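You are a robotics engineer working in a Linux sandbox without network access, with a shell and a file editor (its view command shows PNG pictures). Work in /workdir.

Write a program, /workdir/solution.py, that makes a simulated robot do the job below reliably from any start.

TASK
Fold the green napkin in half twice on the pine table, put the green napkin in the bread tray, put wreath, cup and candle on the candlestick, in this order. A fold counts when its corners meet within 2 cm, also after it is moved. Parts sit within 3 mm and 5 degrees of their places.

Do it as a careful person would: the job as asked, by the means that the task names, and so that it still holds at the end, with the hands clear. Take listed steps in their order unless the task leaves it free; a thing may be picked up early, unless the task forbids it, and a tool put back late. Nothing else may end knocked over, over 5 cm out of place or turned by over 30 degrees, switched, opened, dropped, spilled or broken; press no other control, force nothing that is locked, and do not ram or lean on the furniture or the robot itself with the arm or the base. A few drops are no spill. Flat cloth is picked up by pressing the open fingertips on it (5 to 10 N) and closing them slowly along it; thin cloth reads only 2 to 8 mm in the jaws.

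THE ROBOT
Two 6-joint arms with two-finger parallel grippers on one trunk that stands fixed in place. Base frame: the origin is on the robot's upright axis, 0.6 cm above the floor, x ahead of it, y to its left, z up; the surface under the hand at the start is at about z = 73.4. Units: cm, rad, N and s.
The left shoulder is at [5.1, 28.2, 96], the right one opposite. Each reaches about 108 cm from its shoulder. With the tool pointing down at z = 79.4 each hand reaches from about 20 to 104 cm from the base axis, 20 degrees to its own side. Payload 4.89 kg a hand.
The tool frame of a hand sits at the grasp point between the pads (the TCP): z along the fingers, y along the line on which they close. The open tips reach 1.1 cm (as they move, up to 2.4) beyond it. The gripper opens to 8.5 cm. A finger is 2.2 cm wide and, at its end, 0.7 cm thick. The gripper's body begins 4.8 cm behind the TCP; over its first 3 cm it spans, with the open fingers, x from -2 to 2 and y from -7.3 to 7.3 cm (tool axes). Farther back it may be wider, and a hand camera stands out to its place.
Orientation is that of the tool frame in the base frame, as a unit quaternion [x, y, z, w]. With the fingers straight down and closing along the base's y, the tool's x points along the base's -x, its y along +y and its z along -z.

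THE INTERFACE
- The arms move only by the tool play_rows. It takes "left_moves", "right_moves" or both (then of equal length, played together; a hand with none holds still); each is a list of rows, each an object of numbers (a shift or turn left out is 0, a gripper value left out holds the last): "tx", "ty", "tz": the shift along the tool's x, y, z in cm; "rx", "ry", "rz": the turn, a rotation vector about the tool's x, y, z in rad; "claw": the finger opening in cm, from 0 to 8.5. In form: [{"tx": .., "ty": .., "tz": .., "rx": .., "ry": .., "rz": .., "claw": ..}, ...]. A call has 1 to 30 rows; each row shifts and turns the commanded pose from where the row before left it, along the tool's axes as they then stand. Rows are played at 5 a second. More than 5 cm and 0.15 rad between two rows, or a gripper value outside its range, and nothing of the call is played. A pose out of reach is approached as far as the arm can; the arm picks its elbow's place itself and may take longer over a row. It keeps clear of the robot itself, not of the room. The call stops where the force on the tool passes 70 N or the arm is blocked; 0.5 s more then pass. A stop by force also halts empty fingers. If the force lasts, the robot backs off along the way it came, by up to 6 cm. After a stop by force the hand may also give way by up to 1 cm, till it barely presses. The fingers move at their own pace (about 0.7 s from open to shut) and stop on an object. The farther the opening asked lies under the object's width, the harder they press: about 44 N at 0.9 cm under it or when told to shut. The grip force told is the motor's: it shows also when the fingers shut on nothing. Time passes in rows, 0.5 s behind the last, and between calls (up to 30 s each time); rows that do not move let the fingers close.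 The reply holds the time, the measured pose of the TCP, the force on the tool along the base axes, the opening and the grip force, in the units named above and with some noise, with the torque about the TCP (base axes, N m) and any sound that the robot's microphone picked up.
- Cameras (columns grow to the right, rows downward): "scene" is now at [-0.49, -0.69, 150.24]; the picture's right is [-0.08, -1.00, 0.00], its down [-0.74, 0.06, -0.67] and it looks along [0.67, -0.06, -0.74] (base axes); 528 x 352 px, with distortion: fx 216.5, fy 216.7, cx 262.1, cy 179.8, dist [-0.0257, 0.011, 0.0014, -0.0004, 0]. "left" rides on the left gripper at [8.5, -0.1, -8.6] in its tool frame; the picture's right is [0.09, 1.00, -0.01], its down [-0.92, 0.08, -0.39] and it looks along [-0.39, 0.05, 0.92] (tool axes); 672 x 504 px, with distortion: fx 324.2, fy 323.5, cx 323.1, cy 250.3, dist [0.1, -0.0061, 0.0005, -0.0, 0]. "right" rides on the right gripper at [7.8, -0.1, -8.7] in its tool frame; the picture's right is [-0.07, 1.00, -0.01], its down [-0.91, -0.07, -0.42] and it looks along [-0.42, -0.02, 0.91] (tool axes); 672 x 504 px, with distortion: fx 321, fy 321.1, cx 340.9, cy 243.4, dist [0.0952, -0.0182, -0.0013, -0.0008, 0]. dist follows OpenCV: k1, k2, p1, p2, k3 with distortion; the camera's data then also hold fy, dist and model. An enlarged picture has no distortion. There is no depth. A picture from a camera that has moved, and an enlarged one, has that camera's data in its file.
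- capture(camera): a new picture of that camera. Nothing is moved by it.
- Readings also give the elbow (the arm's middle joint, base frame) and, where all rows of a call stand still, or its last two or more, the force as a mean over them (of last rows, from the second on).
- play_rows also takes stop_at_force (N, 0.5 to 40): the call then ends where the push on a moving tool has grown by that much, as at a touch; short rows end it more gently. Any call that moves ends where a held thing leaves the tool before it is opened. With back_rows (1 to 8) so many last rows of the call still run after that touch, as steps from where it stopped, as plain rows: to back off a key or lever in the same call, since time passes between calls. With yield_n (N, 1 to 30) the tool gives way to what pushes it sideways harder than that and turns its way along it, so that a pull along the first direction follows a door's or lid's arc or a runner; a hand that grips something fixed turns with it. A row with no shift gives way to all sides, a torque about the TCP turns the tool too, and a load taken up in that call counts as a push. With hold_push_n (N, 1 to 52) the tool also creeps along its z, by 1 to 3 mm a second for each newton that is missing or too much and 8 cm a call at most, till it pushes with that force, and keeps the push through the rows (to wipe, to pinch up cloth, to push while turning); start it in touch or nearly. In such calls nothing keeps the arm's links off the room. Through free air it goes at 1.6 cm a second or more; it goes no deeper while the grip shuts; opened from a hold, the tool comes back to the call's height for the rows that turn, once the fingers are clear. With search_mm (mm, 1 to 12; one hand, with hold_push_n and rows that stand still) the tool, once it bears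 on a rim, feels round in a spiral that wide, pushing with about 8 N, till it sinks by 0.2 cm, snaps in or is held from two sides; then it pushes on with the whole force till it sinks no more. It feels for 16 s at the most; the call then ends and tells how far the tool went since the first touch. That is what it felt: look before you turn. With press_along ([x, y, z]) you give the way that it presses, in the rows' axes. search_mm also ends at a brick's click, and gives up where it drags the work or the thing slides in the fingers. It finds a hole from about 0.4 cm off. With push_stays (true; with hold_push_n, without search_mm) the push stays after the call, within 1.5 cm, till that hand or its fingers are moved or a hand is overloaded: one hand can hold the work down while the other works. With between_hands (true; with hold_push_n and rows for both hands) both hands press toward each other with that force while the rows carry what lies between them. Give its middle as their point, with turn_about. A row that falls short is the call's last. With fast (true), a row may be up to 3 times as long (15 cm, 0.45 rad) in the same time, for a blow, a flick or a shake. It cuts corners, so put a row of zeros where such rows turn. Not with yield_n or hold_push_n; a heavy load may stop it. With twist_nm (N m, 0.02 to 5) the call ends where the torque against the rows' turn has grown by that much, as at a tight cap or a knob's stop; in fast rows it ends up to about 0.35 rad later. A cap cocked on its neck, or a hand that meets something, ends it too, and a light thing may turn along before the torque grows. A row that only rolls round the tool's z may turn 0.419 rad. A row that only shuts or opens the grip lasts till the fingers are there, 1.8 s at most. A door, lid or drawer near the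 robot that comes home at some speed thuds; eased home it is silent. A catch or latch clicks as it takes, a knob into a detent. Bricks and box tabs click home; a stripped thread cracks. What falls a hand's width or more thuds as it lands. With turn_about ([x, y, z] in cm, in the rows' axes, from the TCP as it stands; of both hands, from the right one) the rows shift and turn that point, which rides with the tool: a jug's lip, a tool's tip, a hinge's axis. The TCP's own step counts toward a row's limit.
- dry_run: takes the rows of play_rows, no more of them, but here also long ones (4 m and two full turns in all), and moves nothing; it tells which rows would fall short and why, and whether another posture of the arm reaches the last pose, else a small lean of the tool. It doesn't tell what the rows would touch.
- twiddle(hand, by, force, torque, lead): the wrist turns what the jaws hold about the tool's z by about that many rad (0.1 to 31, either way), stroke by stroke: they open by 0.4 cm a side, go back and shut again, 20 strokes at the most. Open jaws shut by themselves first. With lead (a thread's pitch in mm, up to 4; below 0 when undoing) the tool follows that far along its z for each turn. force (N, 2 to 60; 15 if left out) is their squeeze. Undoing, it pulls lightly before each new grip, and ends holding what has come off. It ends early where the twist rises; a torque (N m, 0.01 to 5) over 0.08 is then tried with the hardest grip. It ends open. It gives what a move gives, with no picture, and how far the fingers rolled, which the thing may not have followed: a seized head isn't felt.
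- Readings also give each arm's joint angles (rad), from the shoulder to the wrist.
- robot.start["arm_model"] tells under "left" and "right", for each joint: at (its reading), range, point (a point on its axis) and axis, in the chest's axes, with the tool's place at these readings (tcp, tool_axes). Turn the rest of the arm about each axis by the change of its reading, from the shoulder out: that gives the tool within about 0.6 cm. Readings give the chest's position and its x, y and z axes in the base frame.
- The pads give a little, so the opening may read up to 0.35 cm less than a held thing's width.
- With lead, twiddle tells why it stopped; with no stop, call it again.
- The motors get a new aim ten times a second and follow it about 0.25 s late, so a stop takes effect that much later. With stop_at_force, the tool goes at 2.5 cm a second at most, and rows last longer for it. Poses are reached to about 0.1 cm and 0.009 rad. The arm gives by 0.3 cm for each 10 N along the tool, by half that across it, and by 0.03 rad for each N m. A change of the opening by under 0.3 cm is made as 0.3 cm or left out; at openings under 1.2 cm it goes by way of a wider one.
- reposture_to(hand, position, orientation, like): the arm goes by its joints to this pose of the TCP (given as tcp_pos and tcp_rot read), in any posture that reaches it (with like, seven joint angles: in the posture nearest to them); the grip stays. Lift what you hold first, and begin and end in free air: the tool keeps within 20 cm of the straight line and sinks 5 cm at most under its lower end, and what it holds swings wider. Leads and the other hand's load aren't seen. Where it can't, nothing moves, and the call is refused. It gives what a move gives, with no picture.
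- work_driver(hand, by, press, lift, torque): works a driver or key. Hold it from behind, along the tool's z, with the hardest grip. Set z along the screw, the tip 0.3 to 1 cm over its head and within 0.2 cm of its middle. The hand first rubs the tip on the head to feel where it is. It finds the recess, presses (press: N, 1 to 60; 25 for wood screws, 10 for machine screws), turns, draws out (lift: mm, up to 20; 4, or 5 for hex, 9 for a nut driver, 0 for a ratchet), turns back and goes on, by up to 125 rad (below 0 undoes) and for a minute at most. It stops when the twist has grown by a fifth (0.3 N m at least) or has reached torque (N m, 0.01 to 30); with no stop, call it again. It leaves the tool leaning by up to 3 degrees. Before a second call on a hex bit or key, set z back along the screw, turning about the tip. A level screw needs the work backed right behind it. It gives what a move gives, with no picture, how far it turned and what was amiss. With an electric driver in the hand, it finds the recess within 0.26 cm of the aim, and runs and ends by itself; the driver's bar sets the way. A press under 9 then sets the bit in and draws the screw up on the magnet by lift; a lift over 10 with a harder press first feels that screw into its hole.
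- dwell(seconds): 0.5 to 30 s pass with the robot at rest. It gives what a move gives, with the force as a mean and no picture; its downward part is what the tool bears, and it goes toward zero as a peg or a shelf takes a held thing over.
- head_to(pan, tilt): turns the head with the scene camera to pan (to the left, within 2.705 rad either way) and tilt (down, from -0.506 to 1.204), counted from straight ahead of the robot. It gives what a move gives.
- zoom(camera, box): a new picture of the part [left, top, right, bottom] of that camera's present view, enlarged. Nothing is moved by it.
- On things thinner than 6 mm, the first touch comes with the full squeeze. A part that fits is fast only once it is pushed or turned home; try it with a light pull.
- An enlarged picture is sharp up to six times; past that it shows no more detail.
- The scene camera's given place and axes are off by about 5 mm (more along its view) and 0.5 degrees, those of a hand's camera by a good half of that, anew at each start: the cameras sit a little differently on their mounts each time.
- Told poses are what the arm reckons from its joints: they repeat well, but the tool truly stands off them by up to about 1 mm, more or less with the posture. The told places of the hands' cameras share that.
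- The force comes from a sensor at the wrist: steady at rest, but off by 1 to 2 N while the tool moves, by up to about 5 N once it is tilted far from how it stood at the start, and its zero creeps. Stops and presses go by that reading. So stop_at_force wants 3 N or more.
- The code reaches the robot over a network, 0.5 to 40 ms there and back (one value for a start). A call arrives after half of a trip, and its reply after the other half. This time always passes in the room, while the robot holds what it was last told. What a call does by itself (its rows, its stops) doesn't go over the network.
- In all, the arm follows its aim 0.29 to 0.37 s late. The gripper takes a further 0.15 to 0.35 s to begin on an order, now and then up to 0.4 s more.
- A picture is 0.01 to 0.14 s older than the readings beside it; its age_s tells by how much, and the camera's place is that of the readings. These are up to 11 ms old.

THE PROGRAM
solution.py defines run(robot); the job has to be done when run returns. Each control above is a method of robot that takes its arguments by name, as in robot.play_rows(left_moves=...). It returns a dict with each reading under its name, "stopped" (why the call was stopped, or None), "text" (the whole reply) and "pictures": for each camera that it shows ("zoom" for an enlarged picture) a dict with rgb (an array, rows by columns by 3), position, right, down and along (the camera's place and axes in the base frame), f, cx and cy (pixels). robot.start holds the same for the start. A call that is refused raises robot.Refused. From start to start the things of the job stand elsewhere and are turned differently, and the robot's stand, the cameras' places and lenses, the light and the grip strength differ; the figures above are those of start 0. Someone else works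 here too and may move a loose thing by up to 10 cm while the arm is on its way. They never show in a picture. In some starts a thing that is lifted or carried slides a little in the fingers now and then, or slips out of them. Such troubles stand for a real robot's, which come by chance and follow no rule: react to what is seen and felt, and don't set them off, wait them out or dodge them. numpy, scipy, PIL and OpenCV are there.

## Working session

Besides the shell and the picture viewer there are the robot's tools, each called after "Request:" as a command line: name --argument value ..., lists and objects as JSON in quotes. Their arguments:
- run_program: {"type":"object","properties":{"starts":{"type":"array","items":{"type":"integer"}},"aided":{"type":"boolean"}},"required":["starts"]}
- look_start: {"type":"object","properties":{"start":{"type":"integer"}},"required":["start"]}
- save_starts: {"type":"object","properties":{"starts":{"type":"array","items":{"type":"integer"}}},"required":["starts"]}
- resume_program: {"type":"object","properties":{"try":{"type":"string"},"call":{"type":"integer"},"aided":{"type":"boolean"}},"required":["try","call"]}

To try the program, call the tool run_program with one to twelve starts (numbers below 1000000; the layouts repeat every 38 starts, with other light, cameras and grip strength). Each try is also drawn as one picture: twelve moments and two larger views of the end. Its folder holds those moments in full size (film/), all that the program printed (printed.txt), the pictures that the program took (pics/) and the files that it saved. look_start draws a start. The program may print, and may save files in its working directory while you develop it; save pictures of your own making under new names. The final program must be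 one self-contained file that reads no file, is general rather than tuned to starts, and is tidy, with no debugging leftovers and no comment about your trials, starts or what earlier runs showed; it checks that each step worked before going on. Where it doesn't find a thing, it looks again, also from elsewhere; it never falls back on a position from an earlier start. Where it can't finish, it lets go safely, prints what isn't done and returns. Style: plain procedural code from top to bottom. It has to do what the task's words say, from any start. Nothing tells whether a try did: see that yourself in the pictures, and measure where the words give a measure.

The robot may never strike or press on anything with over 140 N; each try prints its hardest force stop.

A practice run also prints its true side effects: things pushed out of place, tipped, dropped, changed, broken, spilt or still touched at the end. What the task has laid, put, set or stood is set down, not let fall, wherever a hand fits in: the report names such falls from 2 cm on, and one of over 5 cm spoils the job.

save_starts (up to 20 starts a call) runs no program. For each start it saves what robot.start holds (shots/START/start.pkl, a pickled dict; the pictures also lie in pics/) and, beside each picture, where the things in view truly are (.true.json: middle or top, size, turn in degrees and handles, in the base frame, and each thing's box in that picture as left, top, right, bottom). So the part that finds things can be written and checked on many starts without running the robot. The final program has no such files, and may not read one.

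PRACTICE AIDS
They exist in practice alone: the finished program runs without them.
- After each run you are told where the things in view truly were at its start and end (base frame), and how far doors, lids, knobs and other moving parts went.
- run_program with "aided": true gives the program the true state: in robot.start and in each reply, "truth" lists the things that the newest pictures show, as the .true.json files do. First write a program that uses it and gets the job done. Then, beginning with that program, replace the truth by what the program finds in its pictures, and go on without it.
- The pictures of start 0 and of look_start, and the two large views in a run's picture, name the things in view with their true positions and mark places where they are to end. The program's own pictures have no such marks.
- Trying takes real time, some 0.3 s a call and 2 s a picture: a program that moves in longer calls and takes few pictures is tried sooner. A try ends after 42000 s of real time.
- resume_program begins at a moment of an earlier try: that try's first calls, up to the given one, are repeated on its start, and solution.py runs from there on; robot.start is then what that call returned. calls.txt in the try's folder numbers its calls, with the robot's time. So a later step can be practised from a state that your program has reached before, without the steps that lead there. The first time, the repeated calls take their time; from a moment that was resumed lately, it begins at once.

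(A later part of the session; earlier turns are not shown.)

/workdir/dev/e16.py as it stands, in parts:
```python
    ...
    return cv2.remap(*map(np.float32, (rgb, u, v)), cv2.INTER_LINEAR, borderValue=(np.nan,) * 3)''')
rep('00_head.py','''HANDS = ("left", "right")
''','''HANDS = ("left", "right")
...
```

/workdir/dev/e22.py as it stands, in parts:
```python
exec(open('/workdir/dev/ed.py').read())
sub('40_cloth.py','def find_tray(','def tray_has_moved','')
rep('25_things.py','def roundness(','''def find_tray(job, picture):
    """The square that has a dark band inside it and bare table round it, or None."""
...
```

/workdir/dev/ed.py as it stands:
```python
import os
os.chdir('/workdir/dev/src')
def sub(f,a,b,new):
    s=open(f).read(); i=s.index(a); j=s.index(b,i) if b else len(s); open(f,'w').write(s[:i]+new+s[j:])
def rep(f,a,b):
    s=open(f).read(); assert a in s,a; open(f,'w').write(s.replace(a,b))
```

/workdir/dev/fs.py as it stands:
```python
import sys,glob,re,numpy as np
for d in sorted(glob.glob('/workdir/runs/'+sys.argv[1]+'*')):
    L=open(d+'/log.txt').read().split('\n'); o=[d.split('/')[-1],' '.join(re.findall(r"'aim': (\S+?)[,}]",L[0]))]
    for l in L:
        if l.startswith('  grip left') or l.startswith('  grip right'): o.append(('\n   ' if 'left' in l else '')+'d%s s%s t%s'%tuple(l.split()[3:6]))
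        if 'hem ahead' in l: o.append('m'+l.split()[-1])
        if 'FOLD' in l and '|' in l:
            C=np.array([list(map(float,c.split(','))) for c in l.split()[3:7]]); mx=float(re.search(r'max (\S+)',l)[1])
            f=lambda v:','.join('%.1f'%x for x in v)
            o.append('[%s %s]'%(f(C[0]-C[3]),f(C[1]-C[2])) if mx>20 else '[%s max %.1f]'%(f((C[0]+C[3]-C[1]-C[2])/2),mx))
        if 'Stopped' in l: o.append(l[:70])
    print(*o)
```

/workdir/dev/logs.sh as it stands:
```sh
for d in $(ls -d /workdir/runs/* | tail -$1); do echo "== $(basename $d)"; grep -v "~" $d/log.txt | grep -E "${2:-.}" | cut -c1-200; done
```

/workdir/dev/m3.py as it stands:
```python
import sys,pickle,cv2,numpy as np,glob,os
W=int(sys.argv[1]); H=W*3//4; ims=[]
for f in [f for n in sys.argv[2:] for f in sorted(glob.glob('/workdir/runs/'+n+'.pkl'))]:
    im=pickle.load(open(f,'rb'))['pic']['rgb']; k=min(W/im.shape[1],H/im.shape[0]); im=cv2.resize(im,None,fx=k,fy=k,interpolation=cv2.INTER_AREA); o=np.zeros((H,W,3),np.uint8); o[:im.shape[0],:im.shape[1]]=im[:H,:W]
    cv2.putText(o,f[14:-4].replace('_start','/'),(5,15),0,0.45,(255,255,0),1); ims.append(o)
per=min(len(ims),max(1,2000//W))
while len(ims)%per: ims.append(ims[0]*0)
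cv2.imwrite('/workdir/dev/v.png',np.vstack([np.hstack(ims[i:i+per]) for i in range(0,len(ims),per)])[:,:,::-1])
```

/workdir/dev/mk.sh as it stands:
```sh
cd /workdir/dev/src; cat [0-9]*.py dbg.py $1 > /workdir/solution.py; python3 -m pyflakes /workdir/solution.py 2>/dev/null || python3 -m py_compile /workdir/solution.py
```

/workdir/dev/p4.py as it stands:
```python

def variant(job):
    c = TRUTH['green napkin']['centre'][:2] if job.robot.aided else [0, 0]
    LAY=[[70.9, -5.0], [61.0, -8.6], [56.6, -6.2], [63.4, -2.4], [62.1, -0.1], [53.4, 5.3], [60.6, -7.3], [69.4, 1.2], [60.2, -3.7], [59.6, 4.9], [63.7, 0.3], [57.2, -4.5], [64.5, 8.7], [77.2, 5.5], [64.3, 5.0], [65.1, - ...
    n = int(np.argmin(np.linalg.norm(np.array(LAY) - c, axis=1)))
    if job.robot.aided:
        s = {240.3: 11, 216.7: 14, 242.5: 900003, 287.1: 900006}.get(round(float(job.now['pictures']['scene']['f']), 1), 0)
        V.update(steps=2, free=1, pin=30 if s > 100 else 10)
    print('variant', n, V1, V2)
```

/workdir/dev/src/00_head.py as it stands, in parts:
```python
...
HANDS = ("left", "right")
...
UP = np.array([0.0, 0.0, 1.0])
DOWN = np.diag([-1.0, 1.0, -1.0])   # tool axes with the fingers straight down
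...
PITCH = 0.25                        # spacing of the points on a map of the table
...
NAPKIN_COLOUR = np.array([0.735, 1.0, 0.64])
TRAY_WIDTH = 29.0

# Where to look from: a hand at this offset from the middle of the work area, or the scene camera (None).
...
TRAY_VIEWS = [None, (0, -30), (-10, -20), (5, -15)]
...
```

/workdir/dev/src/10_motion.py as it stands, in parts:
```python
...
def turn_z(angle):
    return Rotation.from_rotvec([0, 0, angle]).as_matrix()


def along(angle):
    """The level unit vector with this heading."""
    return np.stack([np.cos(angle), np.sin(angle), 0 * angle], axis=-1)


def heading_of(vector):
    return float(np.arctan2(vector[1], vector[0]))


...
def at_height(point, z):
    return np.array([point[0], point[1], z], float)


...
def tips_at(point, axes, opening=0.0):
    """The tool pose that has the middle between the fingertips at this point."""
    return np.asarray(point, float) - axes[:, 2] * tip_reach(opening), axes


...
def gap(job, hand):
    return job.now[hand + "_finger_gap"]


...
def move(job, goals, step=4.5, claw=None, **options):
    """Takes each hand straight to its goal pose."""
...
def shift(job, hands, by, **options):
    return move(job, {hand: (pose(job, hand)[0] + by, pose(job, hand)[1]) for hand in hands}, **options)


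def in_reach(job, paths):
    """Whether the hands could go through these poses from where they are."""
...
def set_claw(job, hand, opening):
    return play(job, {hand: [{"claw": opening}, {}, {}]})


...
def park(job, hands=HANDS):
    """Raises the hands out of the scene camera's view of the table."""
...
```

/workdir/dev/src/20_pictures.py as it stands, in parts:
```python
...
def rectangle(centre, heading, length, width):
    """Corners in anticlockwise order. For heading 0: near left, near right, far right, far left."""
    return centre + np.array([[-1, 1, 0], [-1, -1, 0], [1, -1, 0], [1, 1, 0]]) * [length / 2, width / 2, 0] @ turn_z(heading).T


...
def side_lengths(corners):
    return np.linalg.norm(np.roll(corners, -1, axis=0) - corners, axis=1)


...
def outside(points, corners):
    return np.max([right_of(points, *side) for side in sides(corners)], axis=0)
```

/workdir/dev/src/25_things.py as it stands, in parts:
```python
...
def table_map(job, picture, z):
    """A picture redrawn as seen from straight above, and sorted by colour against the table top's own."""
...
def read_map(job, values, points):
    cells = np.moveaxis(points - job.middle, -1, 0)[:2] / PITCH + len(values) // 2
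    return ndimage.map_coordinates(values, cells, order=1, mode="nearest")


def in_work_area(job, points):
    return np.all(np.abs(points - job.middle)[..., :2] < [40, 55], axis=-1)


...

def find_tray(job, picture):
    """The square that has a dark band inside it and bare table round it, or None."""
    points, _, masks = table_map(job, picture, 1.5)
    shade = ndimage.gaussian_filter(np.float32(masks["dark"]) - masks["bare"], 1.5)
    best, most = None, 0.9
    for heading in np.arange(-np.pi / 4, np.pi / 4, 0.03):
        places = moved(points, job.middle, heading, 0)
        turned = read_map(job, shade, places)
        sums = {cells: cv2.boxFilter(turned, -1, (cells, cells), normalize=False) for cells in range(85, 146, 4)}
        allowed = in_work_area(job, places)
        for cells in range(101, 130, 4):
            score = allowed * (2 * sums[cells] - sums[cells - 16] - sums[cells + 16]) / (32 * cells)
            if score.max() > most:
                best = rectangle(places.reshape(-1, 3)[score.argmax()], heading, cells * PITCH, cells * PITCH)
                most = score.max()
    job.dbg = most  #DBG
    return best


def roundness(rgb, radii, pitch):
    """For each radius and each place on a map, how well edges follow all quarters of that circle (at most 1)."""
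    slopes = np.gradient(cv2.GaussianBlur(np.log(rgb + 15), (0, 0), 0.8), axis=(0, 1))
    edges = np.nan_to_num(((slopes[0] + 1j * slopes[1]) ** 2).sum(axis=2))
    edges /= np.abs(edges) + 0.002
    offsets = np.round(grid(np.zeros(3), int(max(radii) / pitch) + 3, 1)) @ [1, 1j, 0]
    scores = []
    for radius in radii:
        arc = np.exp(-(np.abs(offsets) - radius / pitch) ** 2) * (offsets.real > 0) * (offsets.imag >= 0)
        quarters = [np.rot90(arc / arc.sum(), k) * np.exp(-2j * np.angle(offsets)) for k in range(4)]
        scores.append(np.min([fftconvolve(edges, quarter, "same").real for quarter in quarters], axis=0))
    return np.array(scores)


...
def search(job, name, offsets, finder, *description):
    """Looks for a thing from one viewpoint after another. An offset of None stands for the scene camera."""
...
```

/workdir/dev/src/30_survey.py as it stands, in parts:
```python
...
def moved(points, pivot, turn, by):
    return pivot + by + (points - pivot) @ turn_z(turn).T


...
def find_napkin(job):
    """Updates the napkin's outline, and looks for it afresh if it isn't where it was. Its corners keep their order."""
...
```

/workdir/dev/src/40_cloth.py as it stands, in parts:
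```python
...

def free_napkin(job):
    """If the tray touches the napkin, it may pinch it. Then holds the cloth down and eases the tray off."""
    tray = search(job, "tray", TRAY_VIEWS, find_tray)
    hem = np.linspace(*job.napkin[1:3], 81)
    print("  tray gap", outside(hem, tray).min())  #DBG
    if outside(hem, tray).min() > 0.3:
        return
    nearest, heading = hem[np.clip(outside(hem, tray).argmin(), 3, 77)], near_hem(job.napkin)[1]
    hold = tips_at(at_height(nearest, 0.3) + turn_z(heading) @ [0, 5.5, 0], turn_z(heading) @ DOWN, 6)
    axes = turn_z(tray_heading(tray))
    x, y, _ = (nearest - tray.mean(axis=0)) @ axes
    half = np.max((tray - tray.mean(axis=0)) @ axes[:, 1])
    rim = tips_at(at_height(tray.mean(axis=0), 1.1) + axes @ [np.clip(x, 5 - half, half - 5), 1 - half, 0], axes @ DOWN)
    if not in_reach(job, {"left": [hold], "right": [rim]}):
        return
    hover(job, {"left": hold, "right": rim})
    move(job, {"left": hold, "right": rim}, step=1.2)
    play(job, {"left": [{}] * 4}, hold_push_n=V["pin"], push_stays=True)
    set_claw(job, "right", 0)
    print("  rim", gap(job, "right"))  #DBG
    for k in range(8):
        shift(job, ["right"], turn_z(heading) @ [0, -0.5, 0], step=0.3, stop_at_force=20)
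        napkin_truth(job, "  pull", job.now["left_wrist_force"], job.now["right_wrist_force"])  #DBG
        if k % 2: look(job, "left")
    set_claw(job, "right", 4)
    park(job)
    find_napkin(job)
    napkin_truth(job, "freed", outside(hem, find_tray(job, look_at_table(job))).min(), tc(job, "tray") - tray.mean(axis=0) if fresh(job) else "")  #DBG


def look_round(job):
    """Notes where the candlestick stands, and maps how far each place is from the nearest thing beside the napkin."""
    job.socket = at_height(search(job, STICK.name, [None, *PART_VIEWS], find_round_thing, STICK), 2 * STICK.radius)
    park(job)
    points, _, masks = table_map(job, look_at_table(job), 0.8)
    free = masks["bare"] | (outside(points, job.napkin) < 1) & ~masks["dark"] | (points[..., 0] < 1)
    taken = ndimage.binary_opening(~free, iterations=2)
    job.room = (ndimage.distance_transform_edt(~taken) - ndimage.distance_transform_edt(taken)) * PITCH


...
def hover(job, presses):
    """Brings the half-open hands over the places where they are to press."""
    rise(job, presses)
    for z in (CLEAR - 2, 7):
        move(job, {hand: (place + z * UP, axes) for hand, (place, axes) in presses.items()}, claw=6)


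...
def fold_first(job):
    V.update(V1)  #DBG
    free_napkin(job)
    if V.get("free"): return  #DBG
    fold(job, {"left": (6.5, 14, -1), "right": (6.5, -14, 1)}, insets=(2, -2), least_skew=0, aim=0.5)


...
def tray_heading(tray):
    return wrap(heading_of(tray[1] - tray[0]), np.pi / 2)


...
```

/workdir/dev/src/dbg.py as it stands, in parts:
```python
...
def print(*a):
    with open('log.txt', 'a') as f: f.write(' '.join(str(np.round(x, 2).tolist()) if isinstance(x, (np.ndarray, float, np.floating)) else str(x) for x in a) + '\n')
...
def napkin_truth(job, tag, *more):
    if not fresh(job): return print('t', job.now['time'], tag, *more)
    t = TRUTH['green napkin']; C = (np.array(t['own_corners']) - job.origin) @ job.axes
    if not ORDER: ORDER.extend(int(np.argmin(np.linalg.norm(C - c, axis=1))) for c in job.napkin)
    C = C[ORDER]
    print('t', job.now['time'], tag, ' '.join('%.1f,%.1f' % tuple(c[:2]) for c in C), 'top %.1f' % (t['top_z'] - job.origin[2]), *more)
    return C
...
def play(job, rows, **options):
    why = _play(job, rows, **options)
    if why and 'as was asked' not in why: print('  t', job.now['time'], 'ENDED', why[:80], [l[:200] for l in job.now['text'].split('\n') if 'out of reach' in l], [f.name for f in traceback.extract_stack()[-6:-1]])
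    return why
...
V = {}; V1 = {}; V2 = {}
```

```bash
cd /workdir/dev; ls ../runs/026_start19 | grep in_tray; ls ../runs/026_start31 | grep in_tray; ls ../runs/029_start22 | grep in_tray; python3 m3.py 480 '026_start19/06[4-7]*in_tray_scene' '026_start31/069*' '029_start22/073*' '026_start4/066*'
```

```text
053_put_in_tray_scene.pkl
054_put_in_tray_scene.pkl
055_put_in_tray_scene.pkl
065_put_in_tray_scene.pkl
066_put_in_tray_scene.pkl
067_put_in_tray_scene.pkl
056_put_in_tray_scene.pkl
057_put_in_tray_scene.pkl
058_put_in_tray_scene.pkl
068_put_in_tray_scene.pkl
069_put_in_tray_scene.pkl
070_put_in_tray_scene.pkl
056_put_in_tray_scene.pkl
057_napkin_in_tray_scene.pkl
058_put_in_tray_scene.pkl
059_put_in_tray_scene.pkl
069_lay_in_tray_scene.pkl
071_put_in_tray_scene.pkl
072_napkin_in_tray_scene.pkl
073_put_in_tray_scene.pkl
```

View /workdir/dev/v.png

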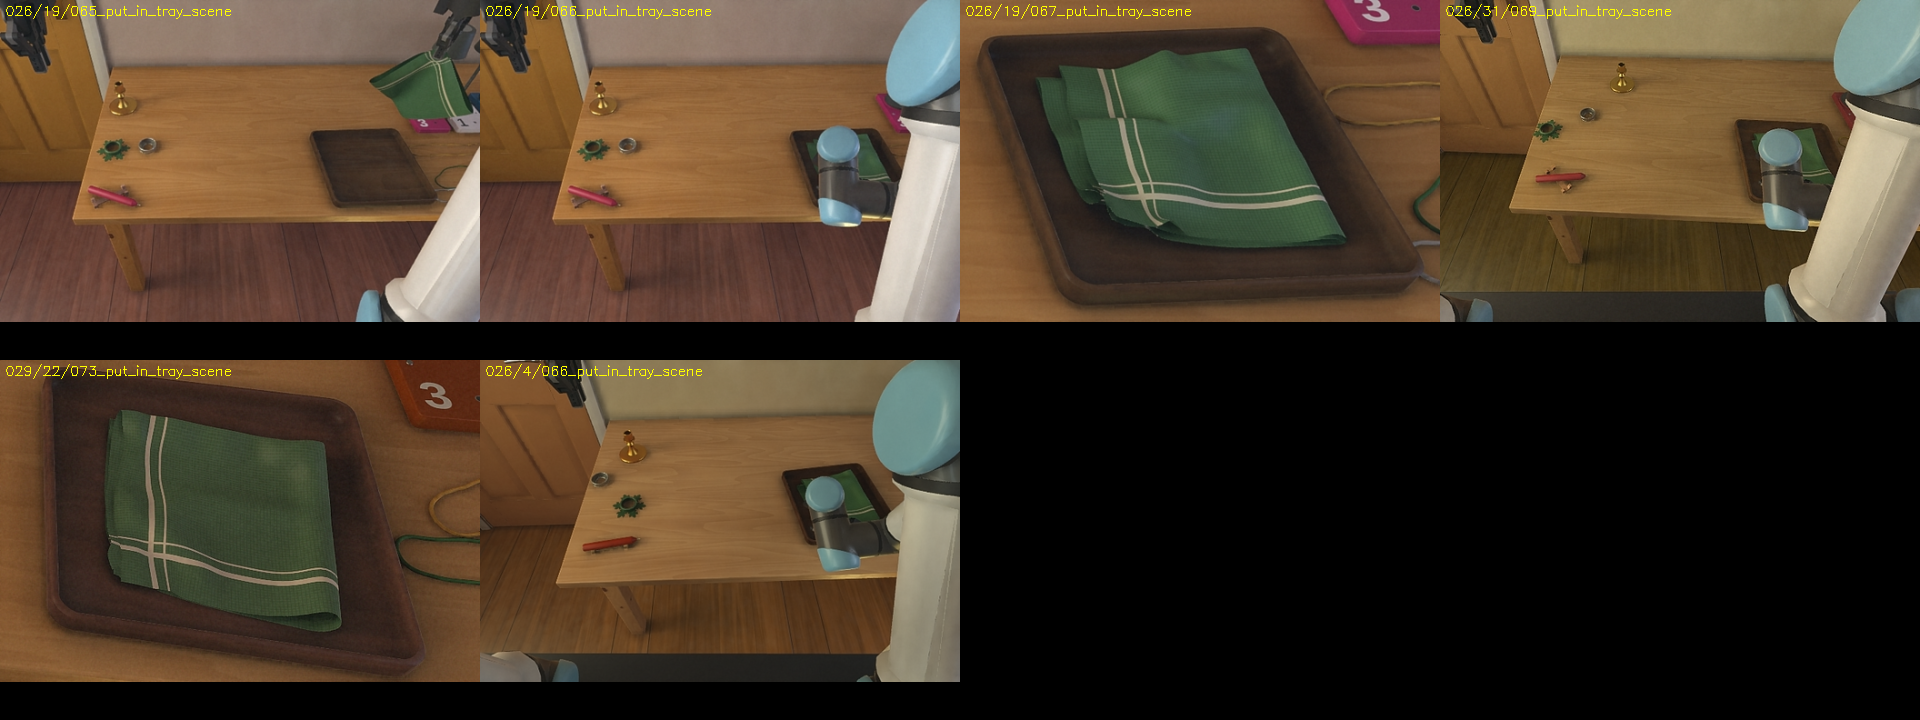

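```bash
cd /workdir/dev; cat > e23.py <<'E'
exec(open('/workdir/dev/ed.py').read())
sub('25_things.py','def find_tray(','def roundness(','''def find_tray(job, picture):
    """The square that has a dark band inside it and bare table round it, or None."""
    points, _, masks = table_map(job, picture, 1.5)
    shade = ndimage.gaussian_filter(np.float32(masks["dark"]) - masks["bare"], 1.5)
    best, most = None, 0.9
    for heading in np.arange(-np.pi / 4, np.pi / 4, 0.03):
        places = moved(points[::2, ::2], job.middle, heading, 0)
        turned = read_map(job, shade, places)
        sums = {cells: cv2.boxFilter(turned, -1, (cells, cells), normalize=False) for cells in range(43, 74, 2)}
        allowed = in_work_area(job, places)
        for cells in range(51, 66, 2):
            score = allowed * (2 * sums[cells] - sums[cells - 8] - sums[cells + 8]) / (16 * cells)
            if score.max() > most:
                most, width = score.max(), 2 * PITCH * cells
                best = rectangle(places.reshape(-1, 3)[score.argmax()], heading, width, width)
    job.dbg = most  #DBG
    return best


''')
rep('00_head.py','TRAY_WIDTH = 29.0\n','')
sub('40_cloth.py','def free_napkin(','def look_round(','''def ease_tray_off(job, tray, contact):
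    """Holds the cloth down beside the tray, and pulls the tray aside by its rim till the cloth stops holding it back."""
    axes, centre = turn_z(tray_heading(tray)), at_height(tray.mean(axis=0), 1.1)
    wall = np.sign((contact - centre) @ axes[:, 0]) * (side_lengths(tray)[0] / 2 - 1)
    grips = {"left": tips_at(at_height(contact, 0.3) + [0, 5.5, 0], DOWN, 6),
             "right": tips_at(centre + axes @ [wall, -1, 0], axes @ turn_z(np.pi / 2) @ DOWN)}
    if not in_reach(job, {hand: [grip] for hand, grip in grips.items()}):
        return
    hover(job, grips)
    unloaded = job.now["right_wrist_force"][1]
    move(job, grips, step=1.2)
    play(job, {"left": [{}] * 4}, hold_push_n=10, push_stays=True)
    set_claw(job, "right", 0)
    print("  rim", gap(job, "right"), unloaded, job.now["right_wrist_force"])  #DBG
    for step in (1.5, 0.7, 0.7, 0.7, 0.7):
        shift(job, ["right"], np.array([0, -step, 0]), step=0.3, stop_at_force=20)
        napkin_truth(job, "  pull", job.now["left_wrist_force"], job.now["right_wrist_force"])  #DBG
        if job.now["right_wrist_force"][1] < unloaded + 4:
            break
    set_claw(job, "right", 4)
    shift(job, HANDS, 3 * UP, step=1)


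def smooth_right_hem(job, end):
    """Draws one end of the right hem outward till no ridge shortens it any more."""
    for _ in range(3):
        park(job)
        find_napkin(job)
        _, right, _, left = side_lengths(job.napkin)
        napkin_truth(job, "  smooth", right, left)  #DBG
        if left - right < 0.5:
            return
        heading = heading_of(job.napkin[2] - job.napkin[1])
        outward = along(heading) * (1 if end == 2 else -1)
        press = {"right": tips_at(at_height(job.napkin[end], 0.3) - 2 * outward + [0, 5.5, 0], turn_z(heading) @ DOWN, 6)}
        hover(job, press)
        move(job, press, step=1.2)
        shift(job, press, (left - right + 2) * outward, step=0.4, hold_push_n=4.5)
        shift(job, press, 3 * UP, step=1)


def free_napkin(job):
    """Where the tray touches the napkin, the hem may be caught under it."""
    tray = search(job, "tray", TRAY_VIEWS, find_tray)
    hem = np.linspace(*job.napkin[1:3], 81)[3:-3]
    gaps = outside(hem, tray)
    print("  tray gap", gaps.min())  #DBG
    if gaps.min() < 0.3:
        ease_tray_off(job, tray, hem[gaps.argmin()])
        smooth_right_hem(job, 1 if gaps.argmin() < len(hem) / 2 else 2)


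''')
rep('40_cloth.py','''    if V.get("free"): return  #DBG\n''','')
rep('../p4.py','''    if job.robot.aided:
        s = {240.3: 11, 216.7: 14, 242.5: 900003, 287.1: 900006}.get(round(float(job.now['pictures']['scene']['f']), 1), 0)
        V.update(steps=2, free=1, pin=30 if s > 100 else 10)
''','''    if job.robot.aided:
        V.update(steps=3)
''')
E
grep -c "def ease_tray_off" src/40_cloth.py || python3 e23.py; grep -n "TRAY_WIDTH" src/*.py; sh mk.sh ../p4.py
```

```text
0
```

Request:
run_program --starts '[11,14,900003,900006,15,32]' --aided true

```text
start 11: the program ran to its end; ended at 203 s after 203 calls; force stops 0; side effects: none; picture: runs/034_start11/film.png
truly, at the start (base frame, cm): green napkin middle [57.2, -4.5, 73.6], its own corners [[37.5, 15.8, 73.6], [36.9, -24.2, 73.6], [76.7, -24.8, 74.1], [77.5, 15.2, 73.6]], 100% lying open; pine table top [68.6, -53.3, 73.6], turned -177.0 degrees; bread tray top [65.1, -40.2, 74.2], turned -77.0 degrees; brass candlestick middle [70.5, 27.7, 78.4], turned 99.0 degrees; leaf wreath middle [47.0, 27.6, 74.4], turned -167.0 degrees; drip cup middle [60.9, 24.7, 74.4], turned -110.0 degrees; red candle middle [35.4, 27.8, 75.0], turned -164.0 degrees; bread tray middle [65.1, -40.2, 74.9], turned -77.0 degrees; candle rest middle [35.3, 28.1, 74.1], turned -74.0 degrees; door lever middle [99.9, 60.2, 101.7], turned to -0.0 degrees (shut 0.0, open 40.0)
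truly, at the end (base frame, cm): green napkin middle [53.0, -2.2, 73.8], its own corners [[62.0, 7.5, 73.6], [61.0, 8.0, 73.6], [62.3, 6.2, 73.6], [61.3, 7.6, 73.7]], 26% lying open; pine table top [68.6, -53.3, 73.6], turned -177.0 degrees; bread tray top [65.7, -43.3, 74.2], turned -79.0 degrees; brass candlestick middle [70.5, 27.7, 78.4], turned 99.0 degrees; leaf wreath middle [47.0, 27.6, 74.4], turned -167.0 degrees; drip cup middle [60.9, 24.7, 74.4], turned -110.0 degrees; red candle middle [35.4, 27.8, 75.0], turned -164.0 degrees
truly, parts that move: door lever turns from 0 (shut) to 40 (open) degrees: -0 at the start, -0 to -0 on the way, -0 at the end

start 14: the program ran to its end; ended at 164 s after 165 calls; force stops 0; side effects: none; picture: runs/034_start14/film.png
truly, at the start (base frame, cm): green napkin middle [64.3, 5.0, 73.3], its own corners [[43.7, 24.3, 73.3], [45.0, -15.6, 73.3], [84.9, -14.4, 73.3], [83.6, 25.6, 73.3]], 100% lying open; pine table top [74.3, -44.5, 73.3], turned 179.0 degrees; bread tray top [69.8, -31.5, 73.8], turned -99.0 degrees; brass candlestick middle [89.1, 32.9, 77.9], turned -72.0 degrees; leaf wreath middle [59.5, 36.1, 74.0], turned -85.0 degrees; drip cup middle [74.2, 30.2, 74.0], turned -152.0 degrees; red candle middle [47.0, 39.5, 74.6], turned 87.0 degrees; candle rest middle [47.0, 39.8, 73.8], turned -93.0 degrees; bread tray middle [69.8, -31.5, 74.4], turned -99.0 degrees
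truly, at the end (base frame, cm): green napkin middle [57.6, 3.2, 73.6], its own corners [[39.7, 23.0, 73.3], [43.2, -16.8, 73.3], [73.4, -18.0, 73.3], [77.0, 21.7, 73.3]], 88% lying open; pine table top [74.3, -44.5, 73.3], turned 179.0 degrees; bread tray top [69.9, -34.6, 73.8], turned -98.0 degrees; brass candlestick middle [89.1, 32.9, 77.9], turned -72.0 degrees; leaf wreath middle [59.5, 36.1, 74.0], turned -85.0 degrees; drip cup middle [74.2, 30.2, 74.0], turned -152.0 degrees; red candle middle [47.0, 39.5, 74.6], turned 87.0 degrees

start 900003: the program ran to its end; ended at 220 s after 215 calls; force stops 0; side effects: none; picture: runs/034_start900003/film.png
truly, at the start (base frame, cm): green napkin middle [57.2, -4.5, 73.6], its own corners [[37.5, 15.8, 73.6], [36.9, -24.2, 73.6], [76.7, -24.8, 74.1], [77.5, 15.2, 73.6]], 100% lying open; pine table top [68.6, -53.3, 73.6], turned -177.0 degrees; bread tray top [65.1, -40.2, 74.2], turned -77.0 degrees; brass candlestick middle [70.5, 27.7, 78.4], turned 99.0 degrees; leaf wreath middle [47.0, 27.6, 74.4], turned -167.0 degrees; drip cup middle [60.9, 24.7, 74.4], turned -110.0 degrees; red candle middle [35.4, 27.8, 75.0], turned -164.0 degrees; bread tray middle [65.1, -40.2, 74.9], turned -77.0 degrees
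truly, at the end (base frame, cm): green napkin middle [53.3, -3.2, 73.8], its own corners [[61.6, 6.6, 73.7], [60.7, 7.5, 73.8], [62.6, 5.7, 73.6], [60.8, 6.6, 74.0]], 26% lying open; pine table top [68.6, -53.3, 73.6], turned -177.0 degrees; bread tray top [65.7, -43.3, 74.2], turned -79.0 degrees; brass candlestick middle [70.5, 27.7, 78.4], turned 99.0 degrees; leaf wreath middle [47.0, 27.6, 74.4], turned -167.0 degrees; drip cup middle [60.9, 24.7, 74.4], turned -110.0 degrees; red candle middle [35.4, 27.8, 75.0], turned -164.0 degrees

start 900006: the program ran to its end; ended at 261 s after 263 calls; force stops 0; side effects: none; picture: runs/034_start900006/film.png
truly, at the start (base frame, cm): green napkin middle [64.3, 5.0, 73.3], its own corners [[43.7, 24.3, 73.3], [45.0, -15.6, 73.3], [84.9, -14.4, 73.3], [83.6, 25.6, 73.3]], 100% lying open; pine table top [74.3, -44.5, 73.3], turned 179.0 degrees; bread tray top [69.8, -31.5, 73.8], turned -99.0 degrees; brass candlestick middle [89.1, 32.9, 77.9], turned -72.0 degrees; leaf wreath middle [59.5, 36.1, 74.0], turned -85.0 degrees; drip cup middle [74.2, 30.2, 74.0], turned -152.0 degrees; red candle middle [47.0, 39.5, 74.6], turned 87.0 degrees; candle rest middle [47.0, 39.8, 73.8], turned -93.0 degrees; bread tray middle [69.8, -31.5, 74.4], turned -99.0 degrees
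truly, at the end (base frame, cm): green napkin middle [61.9, 3.1, 73.6], its own corners [[70.6, 11.8, 73.5], [70.9, 12.6, 73.4], [69.9, 12.2, 73.3], [70.1, 10.3, 73.5]], 26% lying open; pine table top [74.3, -44.5, 73.3], turned 179.0 degrees; bread tray top [69.9, -34.0, 73.8], turned -97.0 degrees; brass candlestick middle [89.1, 32.9, 77.9], turned -72.0 degrees; leaf wreath middle [59.5, 36.1, 74.0], turned -85.0 degrees; drip cup middle [74.2, 30.2, 74.0], turned -152.0 degrees; red candle middle [47.0, 39.5, 74.6], turned 87.0 degrees

start 15: the program ran to its end; ended at 136 s after 150 calls; force stops 0; side effects: none; picture: runs/034_start15/film.png
truly, at the start (base frame, cm): green napkin middle [65.1, -1.2, 74.7], its own corners [[46.1, 19.8, 74.7], [44.2, -20.2, 74.7], [84.1, -22.1, 74.7], [86.1, 17.8, 74.7]], 100% lying open; pine table top [71.5, -50.3, 74.7], turned 178.0 degrees; bread tray top [67.1, -37.3, 75.3], turned -85.0 degrees; brass candlestick middle [78.3, 38.3, 79.6], turned 20.0 degrees; leaf wreath middle [61.3, 36.7, 75.5], turned 84.0 degrees; drip cup middle [62.8, 27.4, 75.5], turned 175.0 degrees; red candle middle [47.7, 33.1, 76.0], turned -11.0 degrees; candle rest middle [49.0, 33.3, 75.2], turned -155.0 degrees; bread tray middle [67.1, -37.3, 76.0], turned -85.0 degrees
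truly, at the end (base frame, cm): green napkin middle [60.3, 0.3, 75.0], its own corners [[69.3, 9.1, 74.8], [69.2, 9.6, 74.8], [69.6, 9.8, 74.7], [69.4, 9.4, 75.1]], 25% lying open; pine table top [71.5, -50.3, 74.7], turned 178.0 degrees; bread tray top [67.1, -37.3, 75.3], turned -85.0 degrees; brass candlestick middle [78.3, 38.3, 79.6], turned 20.0 degrees; leaf wreath middle [61.3, 36.7, 75.5], turned 84.0 degrees; drip cup middle [62.8, 27.4, 75.5], turned 175.0 degrees; red candle middle [47.7, 33.1, 76.0], turned -11.0 degrees

start 32: the program ran to its end; ended at 159 s after 163 calls; force stops 0; side effects: none; picture: runs/034_start32/film.png
truly, at the start (base frame, cm): green napkin middle [58.7, -5.6, 73.1], its own corners [[40.5, 16.0, 73.1], [37.1, -23.8, 73.1], [77.0, -27.2, 73.1], [80.3, 12.7, 73.1]], 100% lying open; pine table top [66.8, -55.3, 73.1], turned 178.0 degrees; bread tray top [56.2, -39.8, 73.7], turned -93.0 degrees; brass candlestick middle [77.5, 28.2, 77.8], turned 179.0 degrees; leaf wreath middle [57.9, 29.9, 73.8], turned -81.0 degrees; drip cup middle [60.4, 19.6, 73.8], turned -85.0 degrees; red candle middle [40.4, 30.0, 74.4], turned 159.0 degrees; candle rest middle [40.9, 31.0, 73.6], turned -69.0 degrees; bread tray middle [56.2, -39.8, 74.3], turned -93.0 degrees
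truly, at the end (base frame, cm): green napkin middle [56.2, -2.3, 73.4], its own corners [[65.8, 6.6, 73.3], [65.6, 6.4, 73.1], [66.1, 6.8, 73.1], [65.7, 6.7, 73.3]], 26% lying open; pine table top [66.8, -55.3, 73.1], turned 178.0 degrees; bread tray top [56.1, -41.5, 73.7], turned -92.0 degrees; brass candlestick middle [77.5, 28.2, 77.8], turned 179.0 degrees; leaf wreath middle [57.9, 29.9, 73.8], turned -81.0 degrees; drip cup middle [67.5, 22.0, 73.8], turned -84.0 degrees; red candle middle [40.4, 30.0, 74.4], turned 159.0 degrees
```

```bash
cd /workdir/dev; sh logs.sh 6 'tray gap|rim|pull|smooth|ENDED|Stopped|at edge|lost' | cut -c1-170; python3 fs.py 034; grep "~slide" ../runs/034_start14/log.txt | cut -c1-200 | head -4
```

```text
== 034_start11
  tray gap -0.98
  t 40.9 ENDED out of reach ['left hand out of reach, approached as far as the arm can: row 14 (row 14: joint 3 at its end (1 is at the shoulder); short by 2.2 cm and 0.0
  rim 0.6 -0.1 [-1.2, -0.3, 0.4]
t 50.2   pull 8.1,12.3 6.5,-27.6 44.5,-29.7 48.0,10.3 top 1.1 [0.8, -3.4, 10.7] [-1.2, 6.2, 0.0]
t 51.5   pull 8.0,12.2 6.5,-27.7 44.6,-29.9 48.0,10.3 top 1.2 [0.8, -3.6, 10.7] [-1.3, 6.6, -0.1]
t 52.8   pull 8.1,12.0 6.8,-28.0 44.6,-30.3 48.1,10.2 top 1.3 [1.0, -4.0, 10.3] [-1.6, 7.6, 0.4]
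t 54.9   pull 8.2,12.0 6.7,-28.0 44.5,-29.8 48.2,10.2 top 1.2 [0.4, -0.8, 8.1] [-0.3, 0.5, -0.3]
  t 58.6 ENDED stopped in row 3 (left hand): the held thing left the tool; the commanded pose i [] ['free_napkin', 'ease_tray_off', 'shift', 'move', 'follow']
  t 59.7 ENDED out of reach ['left hand out of reach, approached as far as the arm can: row 2 (row 2: joint 3 at its end (1 is at the shoulder); short by 3.9 cm and 0.0 r
t 63.5   smooth 8.2,12.0 6.7,-28.0 44.4,-29.9 48.2,10.1 top 1.1 38.68 40.16
t 77.7   smooth 9.2,10.3 9.7,-29.7 47.5,-29.9 49.3,10.3 top 1.1 38.92 40.17
t 91.1   smooth 10.7,8.7 12.9,-31.3 50.6,-29.8 50.7,10.4 top 1.3 38.98 40.1
t 117.2 at edge -2.1,13.5 -1.9,-26.5 35.8,-26.7 37.8,13.4 top 1.0 1
t 166.6 at edge -1.8,4.5 36.8,4.4 38.2,2.3 -1.8,4.7 top 0.9 1
== 034_start14
  tray gap -0.22
  rim 0.63 -0.1 [-0.9, -0.2, 0.1]
t 52.0   pull 3.6,24.2 6.4,-15.5 42.5,-15.7 43.6,24.4 top 1.6 [-0.2, -2.1, 9.4] [-0.1, 6.7, 0.3]
t 54.0   pull 3.6,23.9 6.9,-16.0 42.2,-16.3 43.6,23.8 top 1.7 [-2.1, -3.7, 9.7] [-0.6, 7.5, 0.1]
t 55.3   pull 3.7,23.6 7.0,-16.3 41.9,-16.8 43.7,23.2 top 1.7 [-0.2, -4.8, 10.3] [0.2, 9.6, 0.5]
t 56.6   pull 3.7,23.6 7.0,-16.3 42.0,-16.8 43.7,23.3 top 1.7 [-0.4, -2.3, 9.7] [-0.6, 1.6, 0.0]
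  t 59.7 ENDED stopped in row 3 (left hand): the held thing left the tool; the commanded pose i [] ['free_napkin', 'ease_tray_off', 'shift', 'move', 'follow']
t 63.9   smooth 3.7,23.7 6.6,-16.2 42.0,-16.8 43.7,23.3 top 1.6 36.6 40.1
t 78.5   smooth 1.2,24.0 1.3,-16.0 36.6,-18.9 41.1,20.9 top 1.6 36.08 40.15
  lost [1, 89, 0, 89]
t 93.0   smooth -1.6,24.6 -1.9,-15.3 32.1,-19.1 37.9,20.1 top 1.6 36.06 40.17
Stopped because the napkin could not be brought to the table's edge. Not done: the first fold, the second fold.
== 034_start15
  tray gap -0.56
t 23.6   smooth 7.3,21.3 6.7,-18.7 46.7,-19.3 47.3,20.6 top 0.0 40.03 40.07
t 46.2 at edge -1.6,22.8 -2.1,-17.1 37.8,-17.7 38.4,22.3 top 0.1 1
t 100.2 at edge -1.3,13.0 37.1,13.2 37.6,13.3 -1.5,13.5 top 1.4 2
== 034_start32
  tray gap -0.38
  rim 0.6 0.4 [-0.3, 0.9, 0.8]
t 51.8   pull 6.8,17.1 4.5,-22.8 44.5,-25.1 46.7,14.8 top 0.1 [-2.3, -0.3, 9.7] [0.1, 1.2, 0.4]
t 60.0   smooth 6.8,17.1 4.5,-22.8 44.5,-25.1 46.7,14.9 top 0.1 39.95 39.94
t 71.1 at edge -1.9,16.5 -1.8,-23.5 38.2,-23.5 38.0,16.5 top 0.1 1
t 121.8 at edge -1.6,9.6 37.5,9.2 38.0,9.4 -1.9,9.8 top 0.6 1
== 034_start900003
  tray gap -1.02
  t 41.5 ENDED out of reach ['left hand out of reach, approached as far as the arm can: row 14 (row 14: joint 3 at its end (1 is at the shoulder); short by 2.1 cm and 0.0
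  rim 0.59 -1.0 [-1.0, -0.4, -0.1]
t 50.8   pull 8.0,12.3 6.5,-27.6 44.6,-29.7 48.1,10.4 top 1.2 [2.2, -2.1, 8.9] [-1.8, 6.9, -0.4]
t 52.1   pull 8.1,12.3 6.5,-27.6 44.6,-29.9 48.1,10.3 top 1.2 [2.1, -2.2, 9.2] [-1.8, 6.2, -0.5]
t 53.4   pull 8.2,12.0 6.8,-28.0 44.5,-30.4 48.2,10.1 top 1.2 [2.0, -3.1, 8.8] [-2.1, 6.7, -1.3]
t 54.6   pull 8.4,11.8 6.9,-28.2 44.5,-30.3 48.3,9.9 top 1.4 [-0.3, -1.3, 11.1] [-1.2, 0.9, -0.9]
  t 57.6 ENDED stopped in row 3 (left hand): the held thing left the tool; the commanded pose i [] ['free_napkin', 'ease_tray_off', 'shift', 'move', 'follow']
  t 58.7 ENDED out of reach ['left hand out of reach, approached as far as the arm can: row 2 (row 2: joint 3 at its end (1 is at the shoulder); short by 3.9 cm and 0.0 r
t 62.5   smooth 8.4,11.8 6.9,-28.2 44.4,-30.3 48.3,9.9 top 1.0 38.4 40.26
t 76.6   smooth 10.3,9.7 11.1,-30.3 48.6,-30.3 50.2,10.1 top 1.1 38.36 40.37
t 90.3   smooth 12.3,7.8 15.2,-32.1 52.5,-30.3 52.2,10.3 top 1.2 38.48 40.31
t 117.3 at edge -1.9,13.4 -1.8,-26.6 35.4,-27.3 38.0,13.2 top 1.1 1
t 183.4 at edge -1.8,3.6 36.8,3.8 38.5,1.9 -1.9,4.0 top 1.1 1
== 034_start900006
  tray gap -0.23
  rim 0.64 -0.3 [0.6, -0.3, 0.2]
t 51.2   pull 3.9,24.9 5.8,-15.1 42.8,-15.4 43.9,24.5 top 1.7 [-1.5, -3.0, 10.1] [0.5, 8.0, 2.0]
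t 52.5   pull 4.0,24.5 6.6,-15.5 42.2,-16.2 43.9,23.8 top 1.8 [-0.9, -4.2, 8.9] [-0.3, 8.9, 1.6]
t 53.7   pull 4.1,24.2 6.3,-15.7 42.1,-16.7 44.1,23.2 top 1.8 [-0.4, -2.3, 10.3] [-1.0, 1.2, -0.1]
  t 56.7 ENDED stopped in row 4 (left hand): the held thing left the tool; the commanded pose i [] ['free_napkin', 'ease_tray_off', 'shift', 'move', 'follow']
t 60.8   smooth 4.1,24.3 6.0,-15.7 42.0,-16.7 44.1,23.2 top 1.8 36.75 40.3
t 75.1   smooth 1.6,24.7 0.4,-15.3 36.6,-18.7 41.5,21.0 top 1.5 36.95 40.21
t 88.9   smooth -0.9,25.0 -2.3,-14.9 33.7,-18.5 38.9,21.0 top 1.5 36.96 40.2
t 142.3 at edge -2.6,24.7 -0.5,-15.1 35.3,-15.7 36.9,24.2 top 2.0 7
t 224.4 at edge -1.2,15.5 37.4,15.4 37.1,14.2 -1.7,13.5 top 2.3 2
034_start11  
   d2.28 s0.1 t-0.7 d1.98 s0.4 t-0.7 m0.93 m-1.2 [-0.2,0.1,0.1 2.0,1.3,0.4] [-0.2,0.1,0.1 2.1,1.4,0.0] 
   d2.06 s-0.15 t-0.7 d2.2 s-0.15 t-0.7 m0.53 m0.53 [0.0,0.4,0.1 max 2.2] [0.0,0.5,0.1 max 2.2]
034_start14  Stopped because the napkin could not be brought to the table's edge. N
034_start15  
   d1.71 s0.0 t-0.7 d2.2 s0.0 t-0.7 m0.66 m0.61 [-0.4,-0.4,0.8 -0.2,0.9,0.3] [-0.5,-0.3,0.1 -0.2,0.9,0.1] 
   d2.27 s-0.15 t-0.7 d2.19 s-0.15 t-0.7 m-0.58 m0.45 [-0.0,-0.4,0.2 max 0.8] [-0.0,-0.4,0.2 max 0.8]
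034_start32  
   d1.96 s0.0 t-0.7 d1.77 s0.3 t-0.7 m0.27 m0.27 [-0.3,-0.3,0.2 -0.3,0.6,0.0] [-0.3,-0.3,0.2 -0.3,0.6,0.0] 
   d1.94 s-0.15 t-0.7 d2.05 s-0.15 t-0.7 m0.39 m0.28 [-0.1,0.0,0.2 max 0.6] [-0.1,0.0,0.2 max 0.6]
034_start900003  
   d2.22 s0.1 t-0.7 d1.99 s0.4 t-0.7 m0.1 m-2.63 m0.24 m-2.15 [-0.4,-0.1,0.1 2.0,1.7,0.0] [-0.4,-0.1,0.1 2.0,1.7,0.0] 
   d2.22 s-0.15 t-0.7 d2.21 s-0.15 t-0.7 m-0.06 m1.06 [-0.6,0.0,0.8 max 2.5] [-0.5,0.1,0.1 max 2.6]
034_start900006  
   d3.2 s0.1 t-0.7 d1.75 s0.0 t-0.7 m-2.3 m0.53 m-2.26 m0.54 m0.0 m-0.51 [2.6,-1.0,1.2 1.3,0.5,0.0] [2.6,-1.0,1.2 1.3,0.5,0.0] 
   d2.42 s-0.15 t-0.7 d2.1 s-0.15 t-0.6 m0.03 m1.08 [-0.1,-1.5,0.8 max 2.9] [0.0,-1.4,0.1 max 2.4]
t 108.4 ~slide -1.6,24.6 -1.9,-15.3 32.1,-19.1 37.9,20.1 top 1.6 [[-1.9, 25.0], [-3.3, -14.0], [32.3, -19.3], [38.0, 20.2]] [0, 93, 111, 95]
t 113.2 ~slide -1.6,24.6 -1.9,-15.3 32.1,-19.1 37.9,20.1 top 1.6 [[-1.9, 24.9], [-3.2, -13.8], [32.4, -19.2], [38.0, 20.3]] [0, 26, 27, 48]
t 118.4 ~slide -1.9,24.2 -1.4,-15.7 33.4,-17.4 36.6,22.4 top 1.6 [[-3.4, 24.8], [-2.5, -14.1], [33.4, -17.6], [36.6, 22.7]] [0, 24, 29, 41]
t 123.7 ~slide -2.2,23.9 -0.5,-16.0 33.6,-17.2 36.5,22.6 top 1.8 [[-3.6, 24.6], [-2.3, -14.3], [33.7, -17.3], [36.5, 23.0]] [0, 24, 29, 40]
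```

```bash
cd /workdir/dev; ls ../runs/034_start14 | grep -c pkl; ls ../runs/034_start14 | sed -n 19,40p | tr '\n' ' '; ls ../runs/034_start11 | grep hem_m;  python3 m3.py 660 '034_start14/019*' '034_start14/022*' '034_start14/037*' '034_start11/025*' '034_start11/04*hem_misses_right' '033_start14/02[012]_free_napkin_left'  '033_start11/022_free_napkin_left'
```

```text
63
019_track_outline_scene.pkl 020_track_outline_left.pkl 021_track_outline_right.pkl 022_track_outline_scene.pkl 023_track_outline_left.pkl 024_track_outline_right.pkl 025_track_outline_scene.pkl 026_track_outline_left.pkl 027_track_outline_right.pkl 028_find_napkin_scene.pkl 029_track_outline_scene.pkl 030_track_outline_left.pkl 031_track_outline_right.pkl 032_fold_scene.pkl 033_fold_scene.pkl 034_track_outline_scene.pkl 035_track_outline_left.pkl 036_track_outline_right.pkl 037_track_outline_scene.pkl 038_track_outline_left.pkl 039_track_outline_right.pkl 040_track_outline_scene.pkl 042_hem_misses_left.pkl
043_hem_misses_right.pkl
061_hem_misses_left.pkl
062_hem_misses_right.pkl
```

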